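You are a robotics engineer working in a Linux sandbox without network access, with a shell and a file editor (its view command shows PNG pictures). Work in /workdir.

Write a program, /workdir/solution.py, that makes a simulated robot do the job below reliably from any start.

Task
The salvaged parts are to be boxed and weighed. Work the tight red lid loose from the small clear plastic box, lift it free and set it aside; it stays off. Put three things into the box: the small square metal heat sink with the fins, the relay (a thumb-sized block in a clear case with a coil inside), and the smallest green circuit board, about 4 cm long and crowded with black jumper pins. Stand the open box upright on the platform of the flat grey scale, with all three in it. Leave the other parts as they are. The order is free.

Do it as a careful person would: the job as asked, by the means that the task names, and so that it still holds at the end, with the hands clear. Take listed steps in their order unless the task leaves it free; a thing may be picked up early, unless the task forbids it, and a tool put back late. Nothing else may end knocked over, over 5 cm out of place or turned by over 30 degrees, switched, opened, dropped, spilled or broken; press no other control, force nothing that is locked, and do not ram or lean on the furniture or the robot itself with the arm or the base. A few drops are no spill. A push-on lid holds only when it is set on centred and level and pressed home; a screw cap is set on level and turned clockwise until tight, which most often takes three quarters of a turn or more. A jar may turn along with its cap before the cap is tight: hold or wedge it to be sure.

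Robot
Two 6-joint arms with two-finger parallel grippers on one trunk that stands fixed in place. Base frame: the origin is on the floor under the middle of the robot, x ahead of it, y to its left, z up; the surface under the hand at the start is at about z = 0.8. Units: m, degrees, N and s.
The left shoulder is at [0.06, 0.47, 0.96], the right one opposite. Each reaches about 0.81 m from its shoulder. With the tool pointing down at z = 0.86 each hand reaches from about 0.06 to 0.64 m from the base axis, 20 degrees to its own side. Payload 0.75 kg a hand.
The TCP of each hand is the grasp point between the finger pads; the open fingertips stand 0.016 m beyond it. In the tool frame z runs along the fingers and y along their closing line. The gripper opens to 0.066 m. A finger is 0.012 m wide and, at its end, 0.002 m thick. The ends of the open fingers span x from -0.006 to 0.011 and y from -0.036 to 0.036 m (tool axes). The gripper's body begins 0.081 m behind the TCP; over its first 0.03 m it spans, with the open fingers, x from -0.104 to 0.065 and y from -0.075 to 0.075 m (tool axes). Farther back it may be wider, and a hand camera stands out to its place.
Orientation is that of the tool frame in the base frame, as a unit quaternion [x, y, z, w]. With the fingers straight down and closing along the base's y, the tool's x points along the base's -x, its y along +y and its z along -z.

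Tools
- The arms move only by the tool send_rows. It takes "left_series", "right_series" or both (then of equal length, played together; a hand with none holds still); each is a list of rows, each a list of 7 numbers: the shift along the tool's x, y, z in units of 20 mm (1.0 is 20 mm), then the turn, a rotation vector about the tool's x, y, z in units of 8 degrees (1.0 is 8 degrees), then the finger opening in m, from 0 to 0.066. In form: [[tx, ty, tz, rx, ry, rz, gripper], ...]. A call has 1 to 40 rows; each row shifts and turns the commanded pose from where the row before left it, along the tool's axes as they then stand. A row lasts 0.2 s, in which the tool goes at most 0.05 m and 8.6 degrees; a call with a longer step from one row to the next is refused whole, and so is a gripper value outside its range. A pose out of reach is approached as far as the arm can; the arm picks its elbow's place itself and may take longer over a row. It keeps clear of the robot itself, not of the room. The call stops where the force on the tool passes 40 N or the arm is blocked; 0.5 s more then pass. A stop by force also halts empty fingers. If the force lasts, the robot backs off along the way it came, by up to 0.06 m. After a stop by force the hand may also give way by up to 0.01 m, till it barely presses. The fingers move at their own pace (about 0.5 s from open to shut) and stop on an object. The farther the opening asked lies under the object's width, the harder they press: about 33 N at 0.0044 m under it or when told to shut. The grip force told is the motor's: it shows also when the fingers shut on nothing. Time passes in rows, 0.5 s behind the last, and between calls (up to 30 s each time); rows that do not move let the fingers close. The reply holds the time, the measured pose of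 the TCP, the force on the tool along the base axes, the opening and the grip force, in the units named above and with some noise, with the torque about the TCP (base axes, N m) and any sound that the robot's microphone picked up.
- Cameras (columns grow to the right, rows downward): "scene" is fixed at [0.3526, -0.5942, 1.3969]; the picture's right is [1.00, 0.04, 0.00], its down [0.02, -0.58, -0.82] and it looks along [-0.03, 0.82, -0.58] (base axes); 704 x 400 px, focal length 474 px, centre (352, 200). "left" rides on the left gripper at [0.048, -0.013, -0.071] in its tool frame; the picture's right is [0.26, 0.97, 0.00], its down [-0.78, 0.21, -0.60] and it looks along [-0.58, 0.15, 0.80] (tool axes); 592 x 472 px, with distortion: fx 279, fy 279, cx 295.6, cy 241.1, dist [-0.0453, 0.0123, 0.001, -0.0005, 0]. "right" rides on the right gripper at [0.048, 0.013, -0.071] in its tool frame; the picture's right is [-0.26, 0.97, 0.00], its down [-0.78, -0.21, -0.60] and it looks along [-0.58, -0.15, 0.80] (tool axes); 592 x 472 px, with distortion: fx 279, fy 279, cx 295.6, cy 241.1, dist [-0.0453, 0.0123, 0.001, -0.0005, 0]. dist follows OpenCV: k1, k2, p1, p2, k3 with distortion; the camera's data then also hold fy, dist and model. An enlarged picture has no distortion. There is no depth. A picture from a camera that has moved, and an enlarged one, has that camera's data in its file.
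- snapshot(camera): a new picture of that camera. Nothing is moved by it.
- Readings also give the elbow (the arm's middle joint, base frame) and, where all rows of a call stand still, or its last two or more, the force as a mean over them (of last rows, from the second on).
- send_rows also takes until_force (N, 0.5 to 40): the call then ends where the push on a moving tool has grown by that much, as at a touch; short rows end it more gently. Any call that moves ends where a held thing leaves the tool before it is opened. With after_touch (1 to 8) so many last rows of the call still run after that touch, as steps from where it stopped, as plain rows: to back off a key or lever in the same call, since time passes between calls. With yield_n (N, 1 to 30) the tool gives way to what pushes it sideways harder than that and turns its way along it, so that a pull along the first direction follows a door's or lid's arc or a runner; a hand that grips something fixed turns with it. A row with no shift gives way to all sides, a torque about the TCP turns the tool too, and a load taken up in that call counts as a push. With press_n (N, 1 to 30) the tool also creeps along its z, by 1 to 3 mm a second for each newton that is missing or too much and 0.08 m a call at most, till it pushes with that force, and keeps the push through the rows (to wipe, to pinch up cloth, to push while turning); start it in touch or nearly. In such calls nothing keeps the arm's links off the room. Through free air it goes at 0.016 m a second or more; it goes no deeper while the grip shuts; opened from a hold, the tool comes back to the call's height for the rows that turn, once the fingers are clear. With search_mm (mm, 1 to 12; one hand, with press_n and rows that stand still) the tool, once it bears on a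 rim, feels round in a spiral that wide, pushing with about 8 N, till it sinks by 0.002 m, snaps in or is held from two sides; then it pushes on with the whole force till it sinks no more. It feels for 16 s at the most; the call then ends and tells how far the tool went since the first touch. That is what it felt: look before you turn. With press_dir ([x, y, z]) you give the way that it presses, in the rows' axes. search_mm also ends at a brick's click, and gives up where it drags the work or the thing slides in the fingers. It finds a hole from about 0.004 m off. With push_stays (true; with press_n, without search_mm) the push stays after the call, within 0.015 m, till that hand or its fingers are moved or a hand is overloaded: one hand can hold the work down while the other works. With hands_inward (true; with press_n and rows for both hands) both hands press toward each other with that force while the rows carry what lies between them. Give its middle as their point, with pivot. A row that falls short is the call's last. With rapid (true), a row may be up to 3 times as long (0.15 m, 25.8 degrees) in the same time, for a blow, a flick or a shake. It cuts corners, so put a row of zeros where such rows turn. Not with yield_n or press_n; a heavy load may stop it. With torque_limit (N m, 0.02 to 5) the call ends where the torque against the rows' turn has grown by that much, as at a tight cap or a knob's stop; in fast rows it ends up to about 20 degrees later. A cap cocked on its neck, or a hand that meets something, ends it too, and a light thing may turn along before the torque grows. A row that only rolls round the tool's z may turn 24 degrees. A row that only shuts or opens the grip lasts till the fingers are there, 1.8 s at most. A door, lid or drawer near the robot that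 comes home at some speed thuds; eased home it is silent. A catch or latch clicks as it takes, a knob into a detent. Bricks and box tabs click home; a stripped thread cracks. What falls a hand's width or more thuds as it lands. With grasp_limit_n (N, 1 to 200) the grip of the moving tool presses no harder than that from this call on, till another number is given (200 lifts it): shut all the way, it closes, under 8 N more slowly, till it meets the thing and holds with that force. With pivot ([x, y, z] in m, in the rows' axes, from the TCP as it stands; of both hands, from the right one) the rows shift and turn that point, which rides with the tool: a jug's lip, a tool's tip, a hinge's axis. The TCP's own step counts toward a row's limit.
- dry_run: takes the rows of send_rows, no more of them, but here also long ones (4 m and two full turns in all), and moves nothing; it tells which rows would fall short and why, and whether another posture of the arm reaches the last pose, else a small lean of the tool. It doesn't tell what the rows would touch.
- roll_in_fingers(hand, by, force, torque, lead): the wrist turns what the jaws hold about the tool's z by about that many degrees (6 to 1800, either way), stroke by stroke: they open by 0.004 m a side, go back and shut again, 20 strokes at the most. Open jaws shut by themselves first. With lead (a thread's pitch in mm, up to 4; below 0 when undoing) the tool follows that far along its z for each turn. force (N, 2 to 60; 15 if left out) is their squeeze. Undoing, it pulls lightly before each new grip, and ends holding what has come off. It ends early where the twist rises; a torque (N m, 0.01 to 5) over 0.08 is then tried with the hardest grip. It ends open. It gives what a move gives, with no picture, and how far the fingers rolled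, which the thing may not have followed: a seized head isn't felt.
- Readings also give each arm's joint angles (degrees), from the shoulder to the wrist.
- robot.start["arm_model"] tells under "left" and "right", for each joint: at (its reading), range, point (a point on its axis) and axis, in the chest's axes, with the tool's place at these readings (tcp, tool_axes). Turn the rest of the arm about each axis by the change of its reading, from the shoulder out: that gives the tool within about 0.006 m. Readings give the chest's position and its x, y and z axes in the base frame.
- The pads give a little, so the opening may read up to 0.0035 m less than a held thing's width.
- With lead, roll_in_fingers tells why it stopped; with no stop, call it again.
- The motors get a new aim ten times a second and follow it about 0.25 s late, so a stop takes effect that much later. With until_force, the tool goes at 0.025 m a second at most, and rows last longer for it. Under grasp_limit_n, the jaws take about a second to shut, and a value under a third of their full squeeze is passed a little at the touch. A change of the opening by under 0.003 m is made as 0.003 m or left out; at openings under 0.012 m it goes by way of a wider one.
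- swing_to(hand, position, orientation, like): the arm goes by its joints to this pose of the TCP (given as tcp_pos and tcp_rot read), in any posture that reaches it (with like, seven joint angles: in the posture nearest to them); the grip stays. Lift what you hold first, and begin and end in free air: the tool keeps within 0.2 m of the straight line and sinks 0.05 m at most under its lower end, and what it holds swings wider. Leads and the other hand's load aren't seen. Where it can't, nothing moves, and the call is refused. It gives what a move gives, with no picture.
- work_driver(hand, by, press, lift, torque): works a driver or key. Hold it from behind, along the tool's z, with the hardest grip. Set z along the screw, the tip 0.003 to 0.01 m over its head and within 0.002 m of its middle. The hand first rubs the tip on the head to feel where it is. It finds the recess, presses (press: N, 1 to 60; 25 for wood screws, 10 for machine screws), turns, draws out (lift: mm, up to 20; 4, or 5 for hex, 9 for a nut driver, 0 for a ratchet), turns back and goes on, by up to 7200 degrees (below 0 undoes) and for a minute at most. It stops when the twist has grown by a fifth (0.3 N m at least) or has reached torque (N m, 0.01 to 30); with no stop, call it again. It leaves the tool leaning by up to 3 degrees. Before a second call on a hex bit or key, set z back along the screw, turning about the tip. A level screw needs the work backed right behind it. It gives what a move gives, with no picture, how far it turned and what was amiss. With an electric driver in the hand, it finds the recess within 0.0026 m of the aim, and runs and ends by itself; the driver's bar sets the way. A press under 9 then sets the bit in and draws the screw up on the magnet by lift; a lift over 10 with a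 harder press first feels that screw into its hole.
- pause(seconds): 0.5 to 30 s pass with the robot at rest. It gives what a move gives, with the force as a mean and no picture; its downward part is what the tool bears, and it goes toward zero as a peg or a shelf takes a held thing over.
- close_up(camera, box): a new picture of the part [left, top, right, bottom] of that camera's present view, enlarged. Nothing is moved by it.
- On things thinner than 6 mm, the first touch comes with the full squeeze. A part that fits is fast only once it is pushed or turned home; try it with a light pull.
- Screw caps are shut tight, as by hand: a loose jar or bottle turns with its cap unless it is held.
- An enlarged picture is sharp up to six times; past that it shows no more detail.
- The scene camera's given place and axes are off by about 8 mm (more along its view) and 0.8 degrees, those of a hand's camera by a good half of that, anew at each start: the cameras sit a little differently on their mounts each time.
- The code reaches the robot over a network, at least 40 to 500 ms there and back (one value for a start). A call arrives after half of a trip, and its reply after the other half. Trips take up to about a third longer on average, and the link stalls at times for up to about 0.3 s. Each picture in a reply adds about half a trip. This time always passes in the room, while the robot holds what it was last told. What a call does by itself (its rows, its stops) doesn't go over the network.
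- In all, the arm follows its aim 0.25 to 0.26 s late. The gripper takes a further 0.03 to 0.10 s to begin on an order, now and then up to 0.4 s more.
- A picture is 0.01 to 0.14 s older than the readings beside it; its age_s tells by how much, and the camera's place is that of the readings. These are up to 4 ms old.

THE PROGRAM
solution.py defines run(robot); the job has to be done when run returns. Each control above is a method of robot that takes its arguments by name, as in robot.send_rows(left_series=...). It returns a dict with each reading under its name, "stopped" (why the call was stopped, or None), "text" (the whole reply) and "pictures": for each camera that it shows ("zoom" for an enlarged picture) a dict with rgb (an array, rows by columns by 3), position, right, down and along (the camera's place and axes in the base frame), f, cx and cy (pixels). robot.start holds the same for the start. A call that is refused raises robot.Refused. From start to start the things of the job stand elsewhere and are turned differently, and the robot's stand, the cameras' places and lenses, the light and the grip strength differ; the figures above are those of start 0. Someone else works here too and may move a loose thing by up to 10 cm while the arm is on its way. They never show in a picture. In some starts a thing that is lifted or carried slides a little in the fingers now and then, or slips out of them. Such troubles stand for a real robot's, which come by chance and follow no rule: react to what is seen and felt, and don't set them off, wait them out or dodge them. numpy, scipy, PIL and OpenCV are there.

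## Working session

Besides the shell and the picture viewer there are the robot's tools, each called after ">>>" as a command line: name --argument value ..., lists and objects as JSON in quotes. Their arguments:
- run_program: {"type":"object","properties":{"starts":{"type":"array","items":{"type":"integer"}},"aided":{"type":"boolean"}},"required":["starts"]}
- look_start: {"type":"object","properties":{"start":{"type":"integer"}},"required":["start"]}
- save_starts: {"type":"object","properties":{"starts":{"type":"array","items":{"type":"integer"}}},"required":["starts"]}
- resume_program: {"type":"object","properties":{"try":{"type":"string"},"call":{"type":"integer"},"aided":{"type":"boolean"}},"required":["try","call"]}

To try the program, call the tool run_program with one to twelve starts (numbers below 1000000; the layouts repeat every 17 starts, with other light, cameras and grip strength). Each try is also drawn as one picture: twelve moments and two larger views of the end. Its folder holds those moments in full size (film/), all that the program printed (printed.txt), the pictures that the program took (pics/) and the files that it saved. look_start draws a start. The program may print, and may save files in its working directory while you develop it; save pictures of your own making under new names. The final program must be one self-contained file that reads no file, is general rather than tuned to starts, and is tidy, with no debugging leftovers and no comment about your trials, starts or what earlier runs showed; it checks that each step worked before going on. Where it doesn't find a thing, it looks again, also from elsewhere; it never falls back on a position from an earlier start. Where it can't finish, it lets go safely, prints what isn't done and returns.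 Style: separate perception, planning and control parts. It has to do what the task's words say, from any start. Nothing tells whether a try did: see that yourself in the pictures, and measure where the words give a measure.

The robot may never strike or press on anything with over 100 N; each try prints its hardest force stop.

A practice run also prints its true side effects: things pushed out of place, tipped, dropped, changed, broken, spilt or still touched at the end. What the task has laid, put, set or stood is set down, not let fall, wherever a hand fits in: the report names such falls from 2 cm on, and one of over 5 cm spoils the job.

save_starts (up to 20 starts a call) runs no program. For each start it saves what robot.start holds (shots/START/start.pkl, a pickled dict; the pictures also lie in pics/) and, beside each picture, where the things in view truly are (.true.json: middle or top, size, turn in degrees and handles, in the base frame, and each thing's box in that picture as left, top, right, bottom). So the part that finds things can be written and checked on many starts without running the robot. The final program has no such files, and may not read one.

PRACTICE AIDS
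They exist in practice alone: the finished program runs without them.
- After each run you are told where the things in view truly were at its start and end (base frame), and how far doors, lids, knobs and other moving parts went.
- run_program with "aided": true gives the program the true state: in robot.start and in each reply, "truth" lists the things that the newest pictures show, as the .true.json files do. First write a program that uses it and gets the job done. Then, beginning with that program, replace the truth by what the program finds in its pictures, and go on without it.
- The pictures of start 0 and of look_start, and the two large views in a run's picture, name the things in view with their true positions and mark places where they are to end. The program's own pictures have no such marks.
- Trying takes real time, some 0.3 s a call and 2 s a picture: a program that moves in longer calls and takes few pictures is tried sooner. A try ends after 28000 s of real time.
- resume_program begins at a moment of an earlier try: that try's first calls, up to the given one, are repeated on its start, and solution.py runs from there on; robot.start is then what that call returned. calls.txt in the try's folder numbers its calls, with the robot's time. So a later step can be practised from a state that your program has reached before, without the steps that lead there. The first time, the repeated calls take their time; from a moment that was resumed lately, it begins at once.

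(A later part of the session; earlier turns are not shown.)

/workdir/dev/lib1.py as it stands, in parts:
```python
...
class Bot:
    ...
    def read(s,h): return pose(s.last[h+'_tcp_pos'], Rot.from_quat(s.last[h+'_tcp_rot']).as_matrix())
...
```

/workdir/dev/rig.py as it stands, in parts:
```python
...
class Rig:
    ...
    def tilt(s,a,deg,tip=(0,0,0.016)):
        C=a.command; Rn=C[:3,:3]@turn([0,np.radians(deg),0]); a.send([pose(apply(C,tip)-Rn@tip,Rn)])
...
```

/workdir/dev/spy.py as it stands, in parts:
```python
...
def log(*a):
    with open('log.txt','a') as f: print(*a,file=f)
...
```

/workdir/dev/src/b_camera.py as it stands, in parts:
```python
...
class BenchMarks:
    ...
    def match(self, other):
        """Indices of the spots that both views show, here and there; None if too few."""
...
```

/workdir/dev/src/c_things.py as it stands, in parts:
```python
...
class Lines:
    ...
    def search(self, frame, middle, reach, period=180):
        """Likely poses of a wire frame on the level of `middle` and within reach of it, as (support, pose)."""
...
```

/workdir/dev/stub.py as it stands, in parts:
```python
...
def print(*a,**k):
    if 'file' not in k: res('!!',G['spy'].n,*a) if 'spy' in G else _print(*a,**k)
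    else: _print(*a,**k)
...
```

>>> run_program --starts '[201,202,203,204,205,206,207,208]' --aided true

```text
start 201: the program ran to its end; ended at 351 s after 170 calls; force stops 0; side effects: none; picture: runs/036_start201/film.png
truly, at the start (base frame, m): parts box middle [0.42, -0.02, 0.826], turned -90.0 degrees; heat sink middle [0.382, 0.253, 0.807], turned -175.0 degrees; jumper board middle [0.537, 0.071, 0.811], turned -87.0 degrees; clear relay middle [0.598, -0.008, 0.812], turned -83.0 degrees; parts scale pan top [0.398, -0.25, 0.818], turned -90.0 degrees; lid middle [0.42, -0.02, 0.851], turned -90.0 degrees; parts scale middle [0.38, -0.25, 0.809], turned -90.0 degrees; parts scale tare button middle [0.294, -0.305, 0.819], slid to -0.0 (shut 0.0, open 0.002); edge connector adapter middle [0.55, 0.002, 0.804], turned -95.0 degrees; 20-pin memory chip marked 006 middle [0.554, -0.049, 0.805], turned -102.0 degrees; 20-pin memory chip marked 005 middle [0.564, -0.05, 0.805], turned -112.0 degrees; tin signal modulator middle [0.578, -0.143, 0.813], turned -98.0 degrees; 16-pin memory chip middle [0.578, -0.054, 0.805], turned -98.0 degrees; red wire middle [0.581, -0.167, 0.803]; orange wire middle [0.589, -0.166, 0.805]; blue wire middle [0.59, -0.181, 0.804]
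truly, at the end (base frame, m): parts box middle [0.398, -0.251, 0.844], turned -92.0 degrees; heat sink middle [0.399, -0.25, 0.849], turned 180.0 degrees; jumper board middle [0.397, -0.233, 0.832], turned 0.0 degrees; clear relay middle [0.396, -0.277, 0.832], turned -98.0 degrees; parts scale pan top [0.398, -0.25, 0.818], turned -90.0 degrees; parts scale tare button middle [0.294, -0.305, 0.819], slid to -0.0 (shut 0.0, open 0.002); parts scale middle [0.38, -0.25, 0.809], turned -90.0 degrees; cell contact slider middle [0.55, -0.409, 0.839], slid to 0.0 (shut 0.0, open 0.007); cell tester load key middle [0.568, -0.459, 0.828], slid to -0.0 (shut 0.0, open 0.002); cell tester middle [0.58, -0.435, 0.821], turned -90.0 degrees; aa battery middle [0.56, -0.527, 0.807], turned 0.0 degrees; test socket lid middle [0.613, 0.456, 0.853], turned to -0.0 degrees (shut 0.0, open 105.0); chip tester middle [0.595, 0.42, 0.828], turned -90.0 degrees; aa battery middle [0.56, -0.555, 0.807], turned 0.0 degrees; lid middle [0.324, 0.134, 0.818], turned -168.0 degrees; aa battery middle [0.56, -0.583, 0.807], turned 0.0 degrees
truly, parts that move: parts scale tare button slides from 0 (shut) to 2 (open) mm: -0 at the start, -0 to -0 on the way, -0 at the end; test socket lid turns from 0 (shut) to 105 (open) degrees: -0 at the start, -0 to -0 on the way, -0 at the end; cell contact slider slides from 0 (shut) to 7 (open) mm: 0 at the start, 0 to 0 on the way, 0 at the end; cell tester load key slides from 0 (shut) to 2 (open) mm: -0 at the start, -0 to -0 on the way, -0 at the end; chip tester power switch slides from 0 (shut) to 12 (open) mm: 0 at the start, 0 to 0 on the way, 0 at the end; chip tester test key slides from 0 (shut) to 2 (open) mm: -0 at the start, -0 to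 -0 on the way, -0 at the end; sprung cell contact slides from 0 (shut) to 4 (open) mm: -0 at the start, -0 to -0 on the way, -0 at the end

start 202: the program ran to its end; ended at 324 s after 162 calls; force stops 0; side effects: none; picture: runs/036_start202/film.png
truly, at the start (base frame, m): parts box middle [0.47, 0.08, 0.826], turned -90.0 degrees; heat sink middle [0.457, 0.337, 0.807], turned -13.0 degrees; jumper board middle [0.616, 0.184, 0.811], turned 103.0 degrees; clear relay middle [0.648, 0.092, 0.812], turned -83.0 degrees; parts scale pan top [0.448, -0.15, 0.818], turned -90.0 degrees; parts scale tare button middle [0.344, -0.205, 0.819], slid to -0.0 (shut 0.0, open 0.002); parts scale middle [0.43, -0.15, 0.809], turned -90.0 degrees; lid middle [0.47, 0.08, 0.851], turned -90.0 degrees; edge connector adapter middle [0.6, 0.102, 0.804], turned -95.0 degrees; tin signal modulator middle [0.628, -0.043, 0.813], turned -98.0 degrees; red wire middle [0.631, -0.067, 0.803]; 20-pin memory chip marked 006 middle [0.604, 0.051, 0.805], turned -102.0 degrees; orange wire middle [0.639, -0.066, 0.805]; blue wire middle [0.64, -0.081, 0.804]; 20-pin memory chip marked 005 middle [0.614, 0.05, 0.805], turned -112.0 degrees; black wire middle [0.651, -0.072, 0.807]
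truly, at the end (base frame, m): parts box middle [0.448, -0.15, 0.844], turned -91.0 degrees; heat sink middle [0.45, -0.149, 0.849], turned 0.0 degrees; jumper board middle [0.444, -0.136, 0.832], turned 178.0 degrees; clear relay middle [0.452, -0.173, 0.832], turned -96.0 degrees; parts scale pan top [0.448, -0.15, 0.818], turned -90.0 degrees; lid middle [0.371, 0.226, 0.818], turned -77.0 degrees; parts scale tare button middle [0.344, -0.205, 0.819], slid to -0.0 (shut 0.0, open 0.002); cell contact slider middle [0.6, -0.309, 0.839], slid to 0.0 (shut 0.0, open 0.007); cell tester load key middle [0.618, -0.359, 0.828], slid to -0.0 (shut 0.0, open 0.002); aa battery middle [0.61, -0.427, 0.807], turned 0.0 degrees; aa battery middle [0.61, -0.455, 0.807], turned 0.0 degrees; parts scale middle [0.43, -0.15, 0.809], turned -90.0 degrees; aa battery middle [0.61, -0.483, 0.807], turned 0.0 degrees; cell tester middle [0.63, -0.335, 0.821], turned -90.0 degrees; chip tester middle [0.645, 0.52, 0.828], turned -90.0 degrees; board with two cracked joints middle [0.63, -0.585, 0.805], turned -86.0 degrees
truly, parts that move: parts scale tare button slides from 0 (shut) to 2 (open) mm: -0 at the start, -0 to -0 on the way, -0 at the end; cell contact slider slides from 0 (shut) to 7 (open) mm: 0 at the start, 0 to 0 on the way, 0 at the end; cell tester load key slides from 0 (shut) to 2 (open) mm: -0 at the start, -0 to -0 on the way, -0 at the end; chip tester power switch slides from 0 (shut) to 12 (open) mm: 0 at the start, 0 to 0 on the way, 0 at the end; test socket lid turns from 0 (shut) to 105 (open) degrees: -0 at the start, -0 to -0 on the way, -0 at the end; chip tester test key slides from 0 (shut) to 2 (open) mm: -0 at the start, -0 to -0 on the way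, -0 at the end

start 203: the program ran to its end; ended at 311 s after 162 calls; force stops 0; side effects: none; picture: runs/036_start203/film.png
truly, at the start (base frame, m): parts box middle [0.42, 0.08, 0.826], turned -90.0 degrees; heat sink middle [0.406, 0.277, 0.807], turned -99.0 degrees; jumper board middle [0.555, 0.197, 0.811], turned 22.0 degrees; clear relay middle [0.598, 0.092, 0.812], turned -83.0 degrees; parts scale pan top [0.398, -0.15, 0.818], turned -90.0 degrees; lid middle [0.42, 0.08, 0.851], turned -90.0 degrees; parts scale middle [0.38, -0.15, 0.809], turned -90.0 degrees; parts scale tare button middle [0.294, -0.205, 0.819], slid to -0.0 (shut 0.0, open 0.002); tin signal modulator middle [0.578, -0.043, 0.813], turned -98.0 degrees; 20-pin memory chip marked 006 middle [0.554, 0.05, 0.805], turned -102.0 degrees; red wire middle [0.581, -0.067, 0.803]; orange wire middle [0.589, -0.066, 0.805]; 20-pin memory chip marked 005 middle [0.564, 0.049, 0.805], turned -112.0 degrees; blue wire middle [0.59, -0.081, 0.804]; black wire middle [0.601, -0.072, 0.807]; 16-pin memory chip middle [0.578, 0.046, 0.805], turned -98.0 degrees
truly, at the end (base frame, m): parts box middle [0.396, -0.151, 0.844], turned -95.0 degrees; heat sink middle [0.396, -0.149, 0.849], turned -95.0 degrees; jumper board middle [0.394, -0.131, 0.832], turned 0.0 degrees; clear relay middle [0.398, -0.176, 0.832], turned -97.0 degrees; parts scale pan top [0.398, -0.15, 0.818], turned -90.0 degrees; lid middle [0.303, 0.214, 0.818], turned -91.0 degrees; parts scale tare button middle [0.294, -0.205, 0.819], slid to -0.0 (shut 0.0, open 0.002); cell contact slider middle [0.55, -0.309, 0.839], slid to 0.0 (shut 0.0, open 0.007); chip tester power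 switch middle [0.567, 0.494, 0.845], slid to 0.0 (shut 0.0, open 0.012); cell tester load key middle [0.568, -0.359, 0.828], slid to -0.0 (shut 0.0, open 0.002); aa battery middle [0.56, -0.427, 0.807], turned 0.0 degrees; aa battery middle [0.56, -0.455, 0.807], turned 0.0 degrees; aa battery middle [0.56, -0.483, 0.807], turned 0.0 degrees; cell tester middle [0.58, -0.335, 0.821], turned -90.0 degrees; parts scale middle [0.38, -0.15, 0.809], turned -90.0 degrees; chip tester middle [0.595, 0.52, 0.828], turned -90.0 degrees
truly, parts that move: parts scale tare button slides from 0 (shut) to 2 (open) mm: -0 at the start, -0 to -0 on the way, -0 at the end; chip tester power switch slides from 0 (shut) to 12 (open) mm: 0 at the start, 0 to 0 on the way, 0 at the end; cell contact slider slides from 0 (shut) to 7 (open) mm: 0 at the start, 0 to 0 on the way, 0 at the end; cell tester load key slides from 0 (shut) to 2 (open) mm: -0 at the start, -0 to -0 on the way, -0 at the end; chip tester test key slides from 0 (shut) to 2 (open) mm: -0 at the start, -0 to -0 on the way, -0 at the end; test socket lid turns from 0 (shut) to 105 (open) degrees: -0 at the start, -0 to -0 on the way, -0 at the end

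start 204: the program ran to its end; ended at 303 s after 154 calls; force stops 0; side effects: none; picture: runs/036_start204/film.png
truly, at the start (base frame, m): parts box middle [0.42, 0.13, 0.826], turned -90.0 degrees; heat sink middle [0.467, 0.363, 0.807], turned 131.0 degrees; jumper board middle [0.552, 0.258, 0.811], turned 176.0 degrees; clear relay middle [0.598, 0.142, 0.812], turned -83.0 degrees; parts scale pan top [0.398, -0.1, 0.818], turned -90.0 degrees; parts scale tare button middle [0.294, -0.155, 0.819], slid to -0.0 (shut 0.0, open 0.002); parts scale middle [0.38, -0.1, 0.809], turned -90.0 degrees; lid middle [0.42, 0.13, 0.851], turned -90.0 degrees; tin signal modulator middle [0.578, 0.007, 0.813], turned -98.0 degrees; edge connector adapter middle [0.55, 0.151, 0.804], turned -95.0 degrees; red wire middle [0.581, -0.017, 0.803]; 20-pin memory chip marked 006 middle [0.554, 0.1, 0.805], turned -102.0 degrees; orange wire middle [0.589, -0.016, 0.805]; blue wire middle [0.59, -0.031, 0.804]; 20-pin memory chip marked 005 middle [0.564, 0.099, 0.805], turned -112.0 degrees; black wire middle [0.601, -0.022, 0.807]
truly, at the end (base frame, m): parts box middle [0.399, -0.098, 0.844], turned -163.0 degrees; heat sink middle [0.401, -0.099, 0.849], turned 109.0 degrees; jumper board middle [0.418, -0.089, 0.832], turned 106.0 degrees; clear relay middle [0.374, -0.106, 0.832], turned -169.0 degrees; parts scale pan top [0.398, -0.1, 0.818], turned -90.0 degrees; lid middle [0.348, 0.291, 0.818], turned -90.0 degrees; aa battery middle [0.56, -0.433, 0.807], turned 0.0 degrees; aa battery middle [0.56, -0.405, 0.807], turned 0.0 degrees; aa battery middle [0.56, -0.377, 0.807], turned 0.0 degrees; cell tester load key middle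 [0.568, -0.309, 0.828], slid to -0.0 (shut 0.0, open 0.002); cell contact slider middle [0.55, -0.259, 0.839], slid to 0.0 (shut 0.0, open 0.007); parts scale tare button middle [0.294, -0.155, 0.819], slid to -0.0 (shut 0.0, open 0.002); chip tester test key middle [0.568, 0.612, 0.84], slid to -0.0 (shut 0.0, open 0.002); cell tester middle [0.58, -0.285, 0.821], turned -90.0 degrees; board with two cracked joints middle [0.58, -0.535, 0.805], turned -86.0 degrees; chip tester middle [0.595, 0.57, 0.828], turned -90.0 degrees
truly, parts that move: parts scale tare button slides from 0 (shut) to 2 (open) mm: -0 at the start, -0 to -0 on the way, -0 at the end; chip tester test key slides from 0 (shut) to 2 (open) mm: -0 at the start, -0 to -0 on the way, -0 at the end; test socket lid turns from 0 (shut) to 105 (open) degrees: -0 at the start, -0 to -0 on the way, -0 at the end; cell tester load key slides from 0 (shut) to 2 (open) mm: -0 at the start, -0 to -0 on the way, -0 at the end; cell contact slider slides from 0 (shut) to 7 (open) mm: 0 at the start, 0 to 0 on the way, 0 at the end; chip tester power switch slides from 0 (shut) to 12 (open) mm: 0 at the start, 0 to 0 on the way, 0 at the end

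start 205: the program ran to its end; ended at 336 s after 171 calls; force stops 0; side effects: none; picture: runs/036_start205/film.png
truly, at the start (base frame, m): parts box middle [0.42, 0.03, 0.826], turned -90.0 degrees; heat sink middle [0.489, 0.22, 0.807], turned 37.0 degrees; jumper board middle [0.573, 0.151, 0.811], turned -113.0 degrees; clear relay middle [0.598, 0.042, 0.812], turned -83.0 degrees; parts scale pan top [0.398, -0.2, 0.818], turned -90.0 degrees; parts scale middle [0.38, -0.2, 0.809], turned -90.0 degrees; lid middle [0.42, 0.03, 0.851], turned -90.0 degrees; parts scale tare button middle [0.294, -0.255, 0.819], slid to -0.0 (shut 0.0, open 0.002); tin signal modulator middle [0.578, -0.093, 0.813], turned -98.0 degrees; red wire middle [0.581, -0.117, 0.803]; 20-pin memory chip marked 006 middle [0.554, 0.0, 0.805], turned -102.0 degrees; orange wire middle [0.589, -0.116, 0.805]; blue wire middle [0.59, -0.131, 0.804]; 20-pin memory chip marked 005 middle [0.564, -0.001, 0.805], turned -112.0 degrees; black wire middle [0.601, -0.122, 0.807]; black wire middle [0.602, -0.134, 0.808]
truly, at the end (base frame, m): parts box middle [0.397, -0.203, 0.844], turned -91.0 degrees; heat sink middle [0.398, -0.201, 0.849], turned 92.0 degrees; jumper board middle [0.394, -0.183, 0.832], turned -2.0 degrees; clear relay middle [0.394, -0.228, 0.832], turned -93.0 degrees; parts scale pan top [0.398, -0.2, 0.818], turned -90.0 degrees; parts scale tare button middle [0.294, -0.255, 0.819], slid to -0.0 (shut 0.0, open 0.002); cell contact slider middle [0.55, -0.359, 0.839], slid to 0.0 (shut 0.0, open 0.007); cell tester load key middle [0.568, -0.409, 0.828], slid to -0.0 (shut 0.0, open 0.002); lid middle [0.345, 0.188, 0.818],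 turned -92.0 degrees; parts scale middle [0.38, -0.2, 0.809], turned -90.0 degrees; aa battery middle [0.56, -0.477, 0.807], turned 0.0 degrees; aa battery middle [0.56, -0.505, 0.807], turned 0.0 degrees; cell tester middle [0.58, -0.385, 0.821], turned -90.0 degrees; aa battery middle [0.56, -0.533, 0.807], turned 0.0 degrees; chip tester middle [0.595, 0.47, 0.828], turned -90.0 degrees; board with two cracked joints middle [0.58, -0.635, 0.805], turned -86.0 degrees
truly, parts that move: parts scale tare button slides from 0 (shut) to 2 (open) mm: -0 at the start, -0 to -0 on the way, -0 at the end; cell contact slider slides from 0 (shut) to 7 (open) mm: 0 at the start, 0 to 0 on the way, 0 at the end; cell tester load key slides from 0 (shut) to 2 (open) mm: -0 at the start, -0 to -0 on the way, -0 at the end; chip tester power switch slides from 0 (shut) to 12 (open) mm: 0 at the start, 0 to 0 on the way, 0 at the end; chip tester test key slides from 0 (shut) to 2 (open) mm: -0 at the start, -0 to -0 on the way, -0 at the end; test socket lid turns from 0 (shut) to 105 (open) degrees: -0 at the start, -0 to -0 on the way, -0 at the end

start 206: the program ran to its end; ended at 328 s after 160 calls; force stops 0; side effects: none; picture: runs/036_start206/film.png
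truly, at the start (base frame, m): parts box middle [0.42, 0.08, 0.826], turned -90.0 degrees; heat sink middle [0.431, 0.198, 0.807], turned 117.0 degrees; jumper board middle [0.553, 0.2, 0.811], turned -88.0 degrees; clear relay middle [0.598, 0.092, 0.812], turned -83.0 degrees; parts scale pan top [0.398, -0.15, 0.818], turned -90.0 degrees; lid middle [0.42, 0.08, 0.851], turned -90.0 degrees; parts scale middle [0.38, -0.15, 0.809], turned -90.0 degrees; parts scale tare button middle [0.294, -0.205, 0.819], slid to -0.0 (shut 0.0, open 0.002); edge connector adapter middle [0.55, 0.102, 0.804], turned -95.0 degrees; tin signal modulator middle [0.578, -0.043, 0.813], turned -98.0 degrees; red wire middle [0.581, -0.067, 0.803]; 20-pin memory chip marked 006 middle [0.554, 0.051, 0.805], turned -102.0 degrees; orange wire middle [0.589, -0.066, 0.805]; blue wire middle [0.59, -0.081, 0.804]; 20-pin memory chip marked 005 middle [0.564, 0.05, 0.805], turned -112.0 degrees; black wire middle [0.601, -0.072, 0.807]
truly, at the end (base frame, m): parts box middle [0.395, -0.15, 0.844], turned -93.0 degrees; heat sink middle [0.397, -0.148, 0.849], turned -180.0 degrees; jumper board middle [0.393, -0.133, 0.832], turned -1.0 degrees; clear relay middle [0.395, -0.177, 0.832], turned -89.0 degrees; parts scale pan top [0.398, -0.15, 0.818], turned -90.0 degrees; lid middle [0.309, 0.226, 0.818], turned -91.0 degrees; parts scale tare button middle [0.294, -0.205, 0.819], slid to -0.0 (shut 0.0, open 0.002); cell tester load key middle [0.568, -0.359, 0.828], slid to -0.0 (shut 0.0, open 0.002); aa battery middle [0.56, -0.427, 0.807], turned 0.0 degrees; aa battery middle [0.56, -0.455, 0.807], turned 0.0 degrees; aa battery middle [0.56, -0.483, 0.807], turned 0.0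 degrees; cell tester middle [0.58, -0.335, 0.821], turned -90.0 degrees; parts scale middle [0.38, -0.15, 0.809], turned -90.0 degrees; chip tester middle [0.595, 0.52, 0.828], turned -90.0 degrees; board with two cracked joints middle [0.58, -0.585, 0.805], turned -86.0 degrees
truly, parts that move: parts scale tare button slides from 0 (shut) to 2 (open) mm: -0 at the start, -0 to -0 on the way, -0 at the end; cell contact slider slides from 0 (shut) to 7 (open) mm: 0 at the start, 0 to 0 on the way, 0 at the end; cell tester load key slides from 0 (shut) to 2 (open) mm: -0 at the start, -0 to -0 on the way, -0 at the end; chip tester power switch slides from 0 (shut) to 12 (open) mm: 0 at the start, 0 to 0 on the way, 0 at the end; chip tester test key slides from 0 (shut) to 2 (open) mm: -0 at the start, -0 to -0 on the way, -0 at the end; test socket lid turns from 0 (shut) to 105 (open) degrees: -0 at the start, -0 to -0 on the way, -0 at the end

start 207: the program ran to its end; ended at 335 s after 165 calls; force stops 0; side effects: none; picture: runs/036_start207/film.png
truly, at the start (base frame, m): parts box middle [0.42, 0.08, 0.826], turned -90.0 degrees; heat sink middle [0.351, 0.24, 0.807], turned 150.0 degrees; jumper board middle [0.546, 0.208, 0.811], turned 58.0 degrees; clear relay middle [0.598, 0.092, 0.812], turned -83.0 degrees; parts scale pan top [0.398, -0.15, 0.818], turned -90.0 degrees; lid middle [0.42, 0.08, 0.851], turned -90.0 degrees; parts scale middle [0.38, -0.15, 0.809], turned -90.0 degrees; chip tester power switch middle [0.567, 0.494, 0.845], slid to 0.0 (shut 0.0, open 0.012); parts scale tare button middle [0.294, -0.205, 0.819], slid to -0.0 (shut 0.0, open 0.002); chip tester middle [0.595, 0.52, 0.828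], turned -90.0 degrees; test socket lid middle [0.613, 0.556, 0.853], turned to -0.0 degrees (shut 0.0, open 105.0); tin signal modulator middle [0.578, -0.043, 0.813], turned -98.0 degrees; 20-pin memory chip marked 006 middle [0.554, 0.05, 0.805], turned -102.0 degrees; red wire middle [0.581, -0.067, 0.803]; printer port bracket middle [0.627, 0.178, 0.813], turned -82.0 degrees; orange wire middle [0.589, -0.066, 0.805]
truly, at the end (base frame, m): parts box middle [0.397, -0.15, 0.844], turned -89.0 degrees; heat sink middle [0.398, -0.147, 0.849], turned -172.0 degrees; jumper board middle [0.394, -0.133, 0.832], turned 1.0 degrees; clear relay middle [0.399, -0.177, 0.832], turned -89.0 degrees; parts scale pan top [0.398, -0.15, 0.818], turned -90.0 degrees; lid middle [0.369, 0.384, 0.818], turned -93.0 degrees; parts scale tare button middle [0.294, -0.205, 0.819], slid to -0.0 (shut 0.0, open 0.002); cell contact slider middle [0.55, -0.309, 0.839], slid to 0.0 (shut 0.0, open 0.007); cell tester load key middle [0.568, -0.359, 0.828], slid to -0.0 (shut 0.0, open 0.002); aa battery middle [0.56, -0.427, 0.807], turned 0.0 degrees; aa battery middle [0.56, -0.455, 0.807], turned 0.0 degrees; aa battery middle [0.56, -0.483, 0.807], turned 0.0 degrees; cell tester middle [0.58, -0.335, 0.821], turned -90.0 degrees; parts scale middle [0.38, -0.15, 0.809], turned -90.0 degrees; chip tester middle [0.595, 0.52, 0.828], turned -90.0 degrees; board with two cracked joints middle [0.58, -0.585, 0.805], turned -86.0 degrees
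truly, parts that move: chip tester power switch slides from 0 (shut) to 12 (open) mm: 0 at the start, 0 to 0 on the way, 0 at the end; parts scale tare button slides from 0 (shut) to 2 (open) mm: -0 at the start, -0 to -0 on the way, -0 at the end; test socket lid turns from 0 (shut) to 105 (open) degrees: -0 at the start, -0 to -0 on the way, -0 at the end; cell contact slider slides from 0 (shut) to 7 (open) mm: 0 at the start, 0 to 0 on the way, 0 at the end; cell tester load key slides from 0 (shut) to 2 (open) mm: -0 at the start, -0 to -0 on the way, -0 at the end; chip tester test key slides from 0 (shut) to 2 (open) mm: -0 at the start, -0 to -0 on the way, -0 at the end

start 208: the program ran to its end; ended at 339 s after 165 calls; force stops 0; side effects: none; picture: runs/036_start208/film.png
truly, at the start (base frame, m): parts box middle [0.42, 0.08, 0.826], turned -90.0 degrees; heat sink middle [0.374, 0.247, 0.807], turned -154.0 degrees; jumper board middle [0.571, 0.187, 0.811], turned -93.0 degrees; clear relay middle [0.598, 0.092, 0.812], turned -83.0 degrees; parts scale pan top [0.398, -0.15, 0.818], turned -90.0 degrees; parts scale middle [0.38, -0.15, 0.809], turned -90.0 degrees; parts scale tare button middle [0.294, -0.205, 0.819], slid to -0.0 (shut 0.0, open 0.002); lid middle [0.42, 0.08, 0.851], turned -90.0 degrees; tin signal modulator middle [0.578, -0.043, 0.813], turned -98.0 degrees; red wire middle [0.581, -0.067, 0.803]; blue wire middle [0.59, -0.081, 0.804]; orange wire middle [0.589, -0.066, 0.805]; cell contact slider middle [0.55, -0.309, 0.839], slid to 0.0 (shut 0.0, open 0.007); black wire middle [0.602, -0.084, 0.808]; black wire middle [0.601, -0.072, 0.807]; 20-pin memory chip marked 006 middle [0.554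, 0.051, 0.805], turned -102.0 degrees
truly, at the end (base frame, m): parts box middle [0.398, -0.152, 0.844], turned -89.0 degrees; heat sink middle [0.399, -0.151, 0.849], turned -85.0 degrees; jumper board middle [0.393, -0.133, 0.832], turned 3.0 degrees; clear relay middle [0.399, -0.179, 0.832], turned -85.0 degrees; parts scale pan top [0.398, -0.15, 0.818], turned -90.0 degrees; lid middle [0.403, 0.384, 0.818], turned -89.0 degrees; cell contact slider middle [0.55, -0.309, 0.839], slid to 0.0 (shut 0.0, open 0.007); chip tester power switch middle [0.567, 0.494, 0.845], slid to 0.0 (shut 0.0, open 0.012); parts scale tare button middle [0.294, -0.205, 0.819], slid to -0.0 (shut 0.0, open 0.002); cell tester load key middle [0.568, -0.359, 0.828], slid to -0.0 (shut 0.0, open 0.002); aa battery middle [0.56, -0.427, 0.807], turned 0.0 degrees; aa battery middle [0.56, -0.455, 0.807], turned 0.0 degrees; aa battery middle [0.56, -0.483, 0.807], turned 0.0 degrees; chip tester test key middle [0.568, 0.562, 0.84], slid to -0.0 (shut 0.0, open 0.002); cell tester middle [0.58, -0.335, 0.821], turned -90.0 degrees; chip tester middle [0.595, 0.52, 0.828], turned -90.0 degrees
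truly, parts that move: parts scale tare button slides from 0 (shut) to 2 (open) mm: -0 at the start, -0 to -0 on the way, -0 at the end; cell contact slider slides from 0 (shut) to 7 (open) mm: 0 at the start, 0 to 0 on the way, 0 at the end; chip tester power switch slides from 0 (shut) to 12 (open) mm: 0 at the start, 0 to 0 on the way, 0 at the end; chip tester test key slides from 0 (shut) to 2 (open) mm: -0 at the start, -0 to -0 on the way, -0 at the end; cell tester load key slides from 0 (shut) to 2 (open) mm: -0 at the start, -0 to -0 on the way, -0 at the end; test socket lid turns from 0 (shut) to 105 (open) degrees: -0 at the start, -0 to -0 on the way, -0 at the end
```

```bash
cd /workdir && cat > dev/sum.py <<'E'
import sys,glob,re
for d in sorted(sum([glob.glob(g) for g in sys.argv[1:]],[])):
    L=open(d+'/log.txt').read().split('\n'); stage=''; o=[]; last={}; tilt={}; mins={}
    for i,l in enumerate(L):
        if l.startswith('##'): stage=l[3:].split('/')[-1]
        for n,x,y,z,yaw,t in re.findall(r'(box|lid|hs|jb|rl|sc)\[(-?\d+) (-?\d+) (\d+) y(-?\d+) t(\d+)\]',l):
            p=list(map(int,(x,y,z,yaw,t)))
            if n=='box' and p[4]>=4: tilt[stage]=max(tilt.get(stage,0),p[4])
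            if n=='sc': o.append('SCALE%s'%p)
            if n in last and last[n][2]-p[2]>12 and re.search(r'/0 q',l): o.append('fall %s %d'%(n,last[n][2]-p[2]))
            if n in('hs','jb','rl') and n in last and not re.search('pick|lower|weigh|shows|clear',stage) : o.append('touch %s@%s%s'%(n,stage[:9],p))
            elif n in('hs','jb','rl') and n not in last and not re.search('pick',stage): o.append('touch %s@%s%s'%(n,stage[:9],p))
            last[n]=p
        m=re.match(r'   v(\d+) (.*) (SEEN|STAYS) ([\d.]+)',l)
        if m:
            k=m[2][:5]+m[3][1]; mins[k]=min(mins.get(k,9),float(m[4]))
            e=re.search(r'd\[ *(\S+) +([^\] ]+)',l)
            if e and max(abs(float(e[1])),abs(float(e[2])))>6.5: o.append('err v%s %s %s,%s'%(m[1],m[2],e[1],e[2]))
        if l.startswith('!!') and 'Done.' not in l: o.append(l[3:].replace('Setback: the ',''))
        if 'DOUBT' in l: o.append(l.strip())
        if 'stopped' in l and 'left the tool' not in l: o.append('stop@'+l.split()[0])
    n=[i for i,l in enumerate(L) if 'heard: pop' in l]
    print(d[5:],' '.join('%s%.2f'%kv for kv in sorted(mins.items()) if kv[1]<(1.1 if kv[0][-1]=='E' else .85)),tilt or '',' | '.join(o))
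E
python3 dev/sum.py 'runs/036*'
```

```text
036_start201 boxE1.05 boxT0.78  
036_start202 heat E1.01 relayT0.77  
036_start203 scaleE1.08 {'weigh': 4} 
036_start204 boxE1.09 {'lower_into_box:relay': 5} 
036_start205   v32 circuit board DOUBT 0.00 best -0.00 d[ 20.2 -47.6] | 104 circuit board seems to have been moved.
036_start206 boxE1.09 heat E1.00  
036_start207   
036_start208  {'lower_into_box:circuit board': 4, 'weigh': 4} 
```

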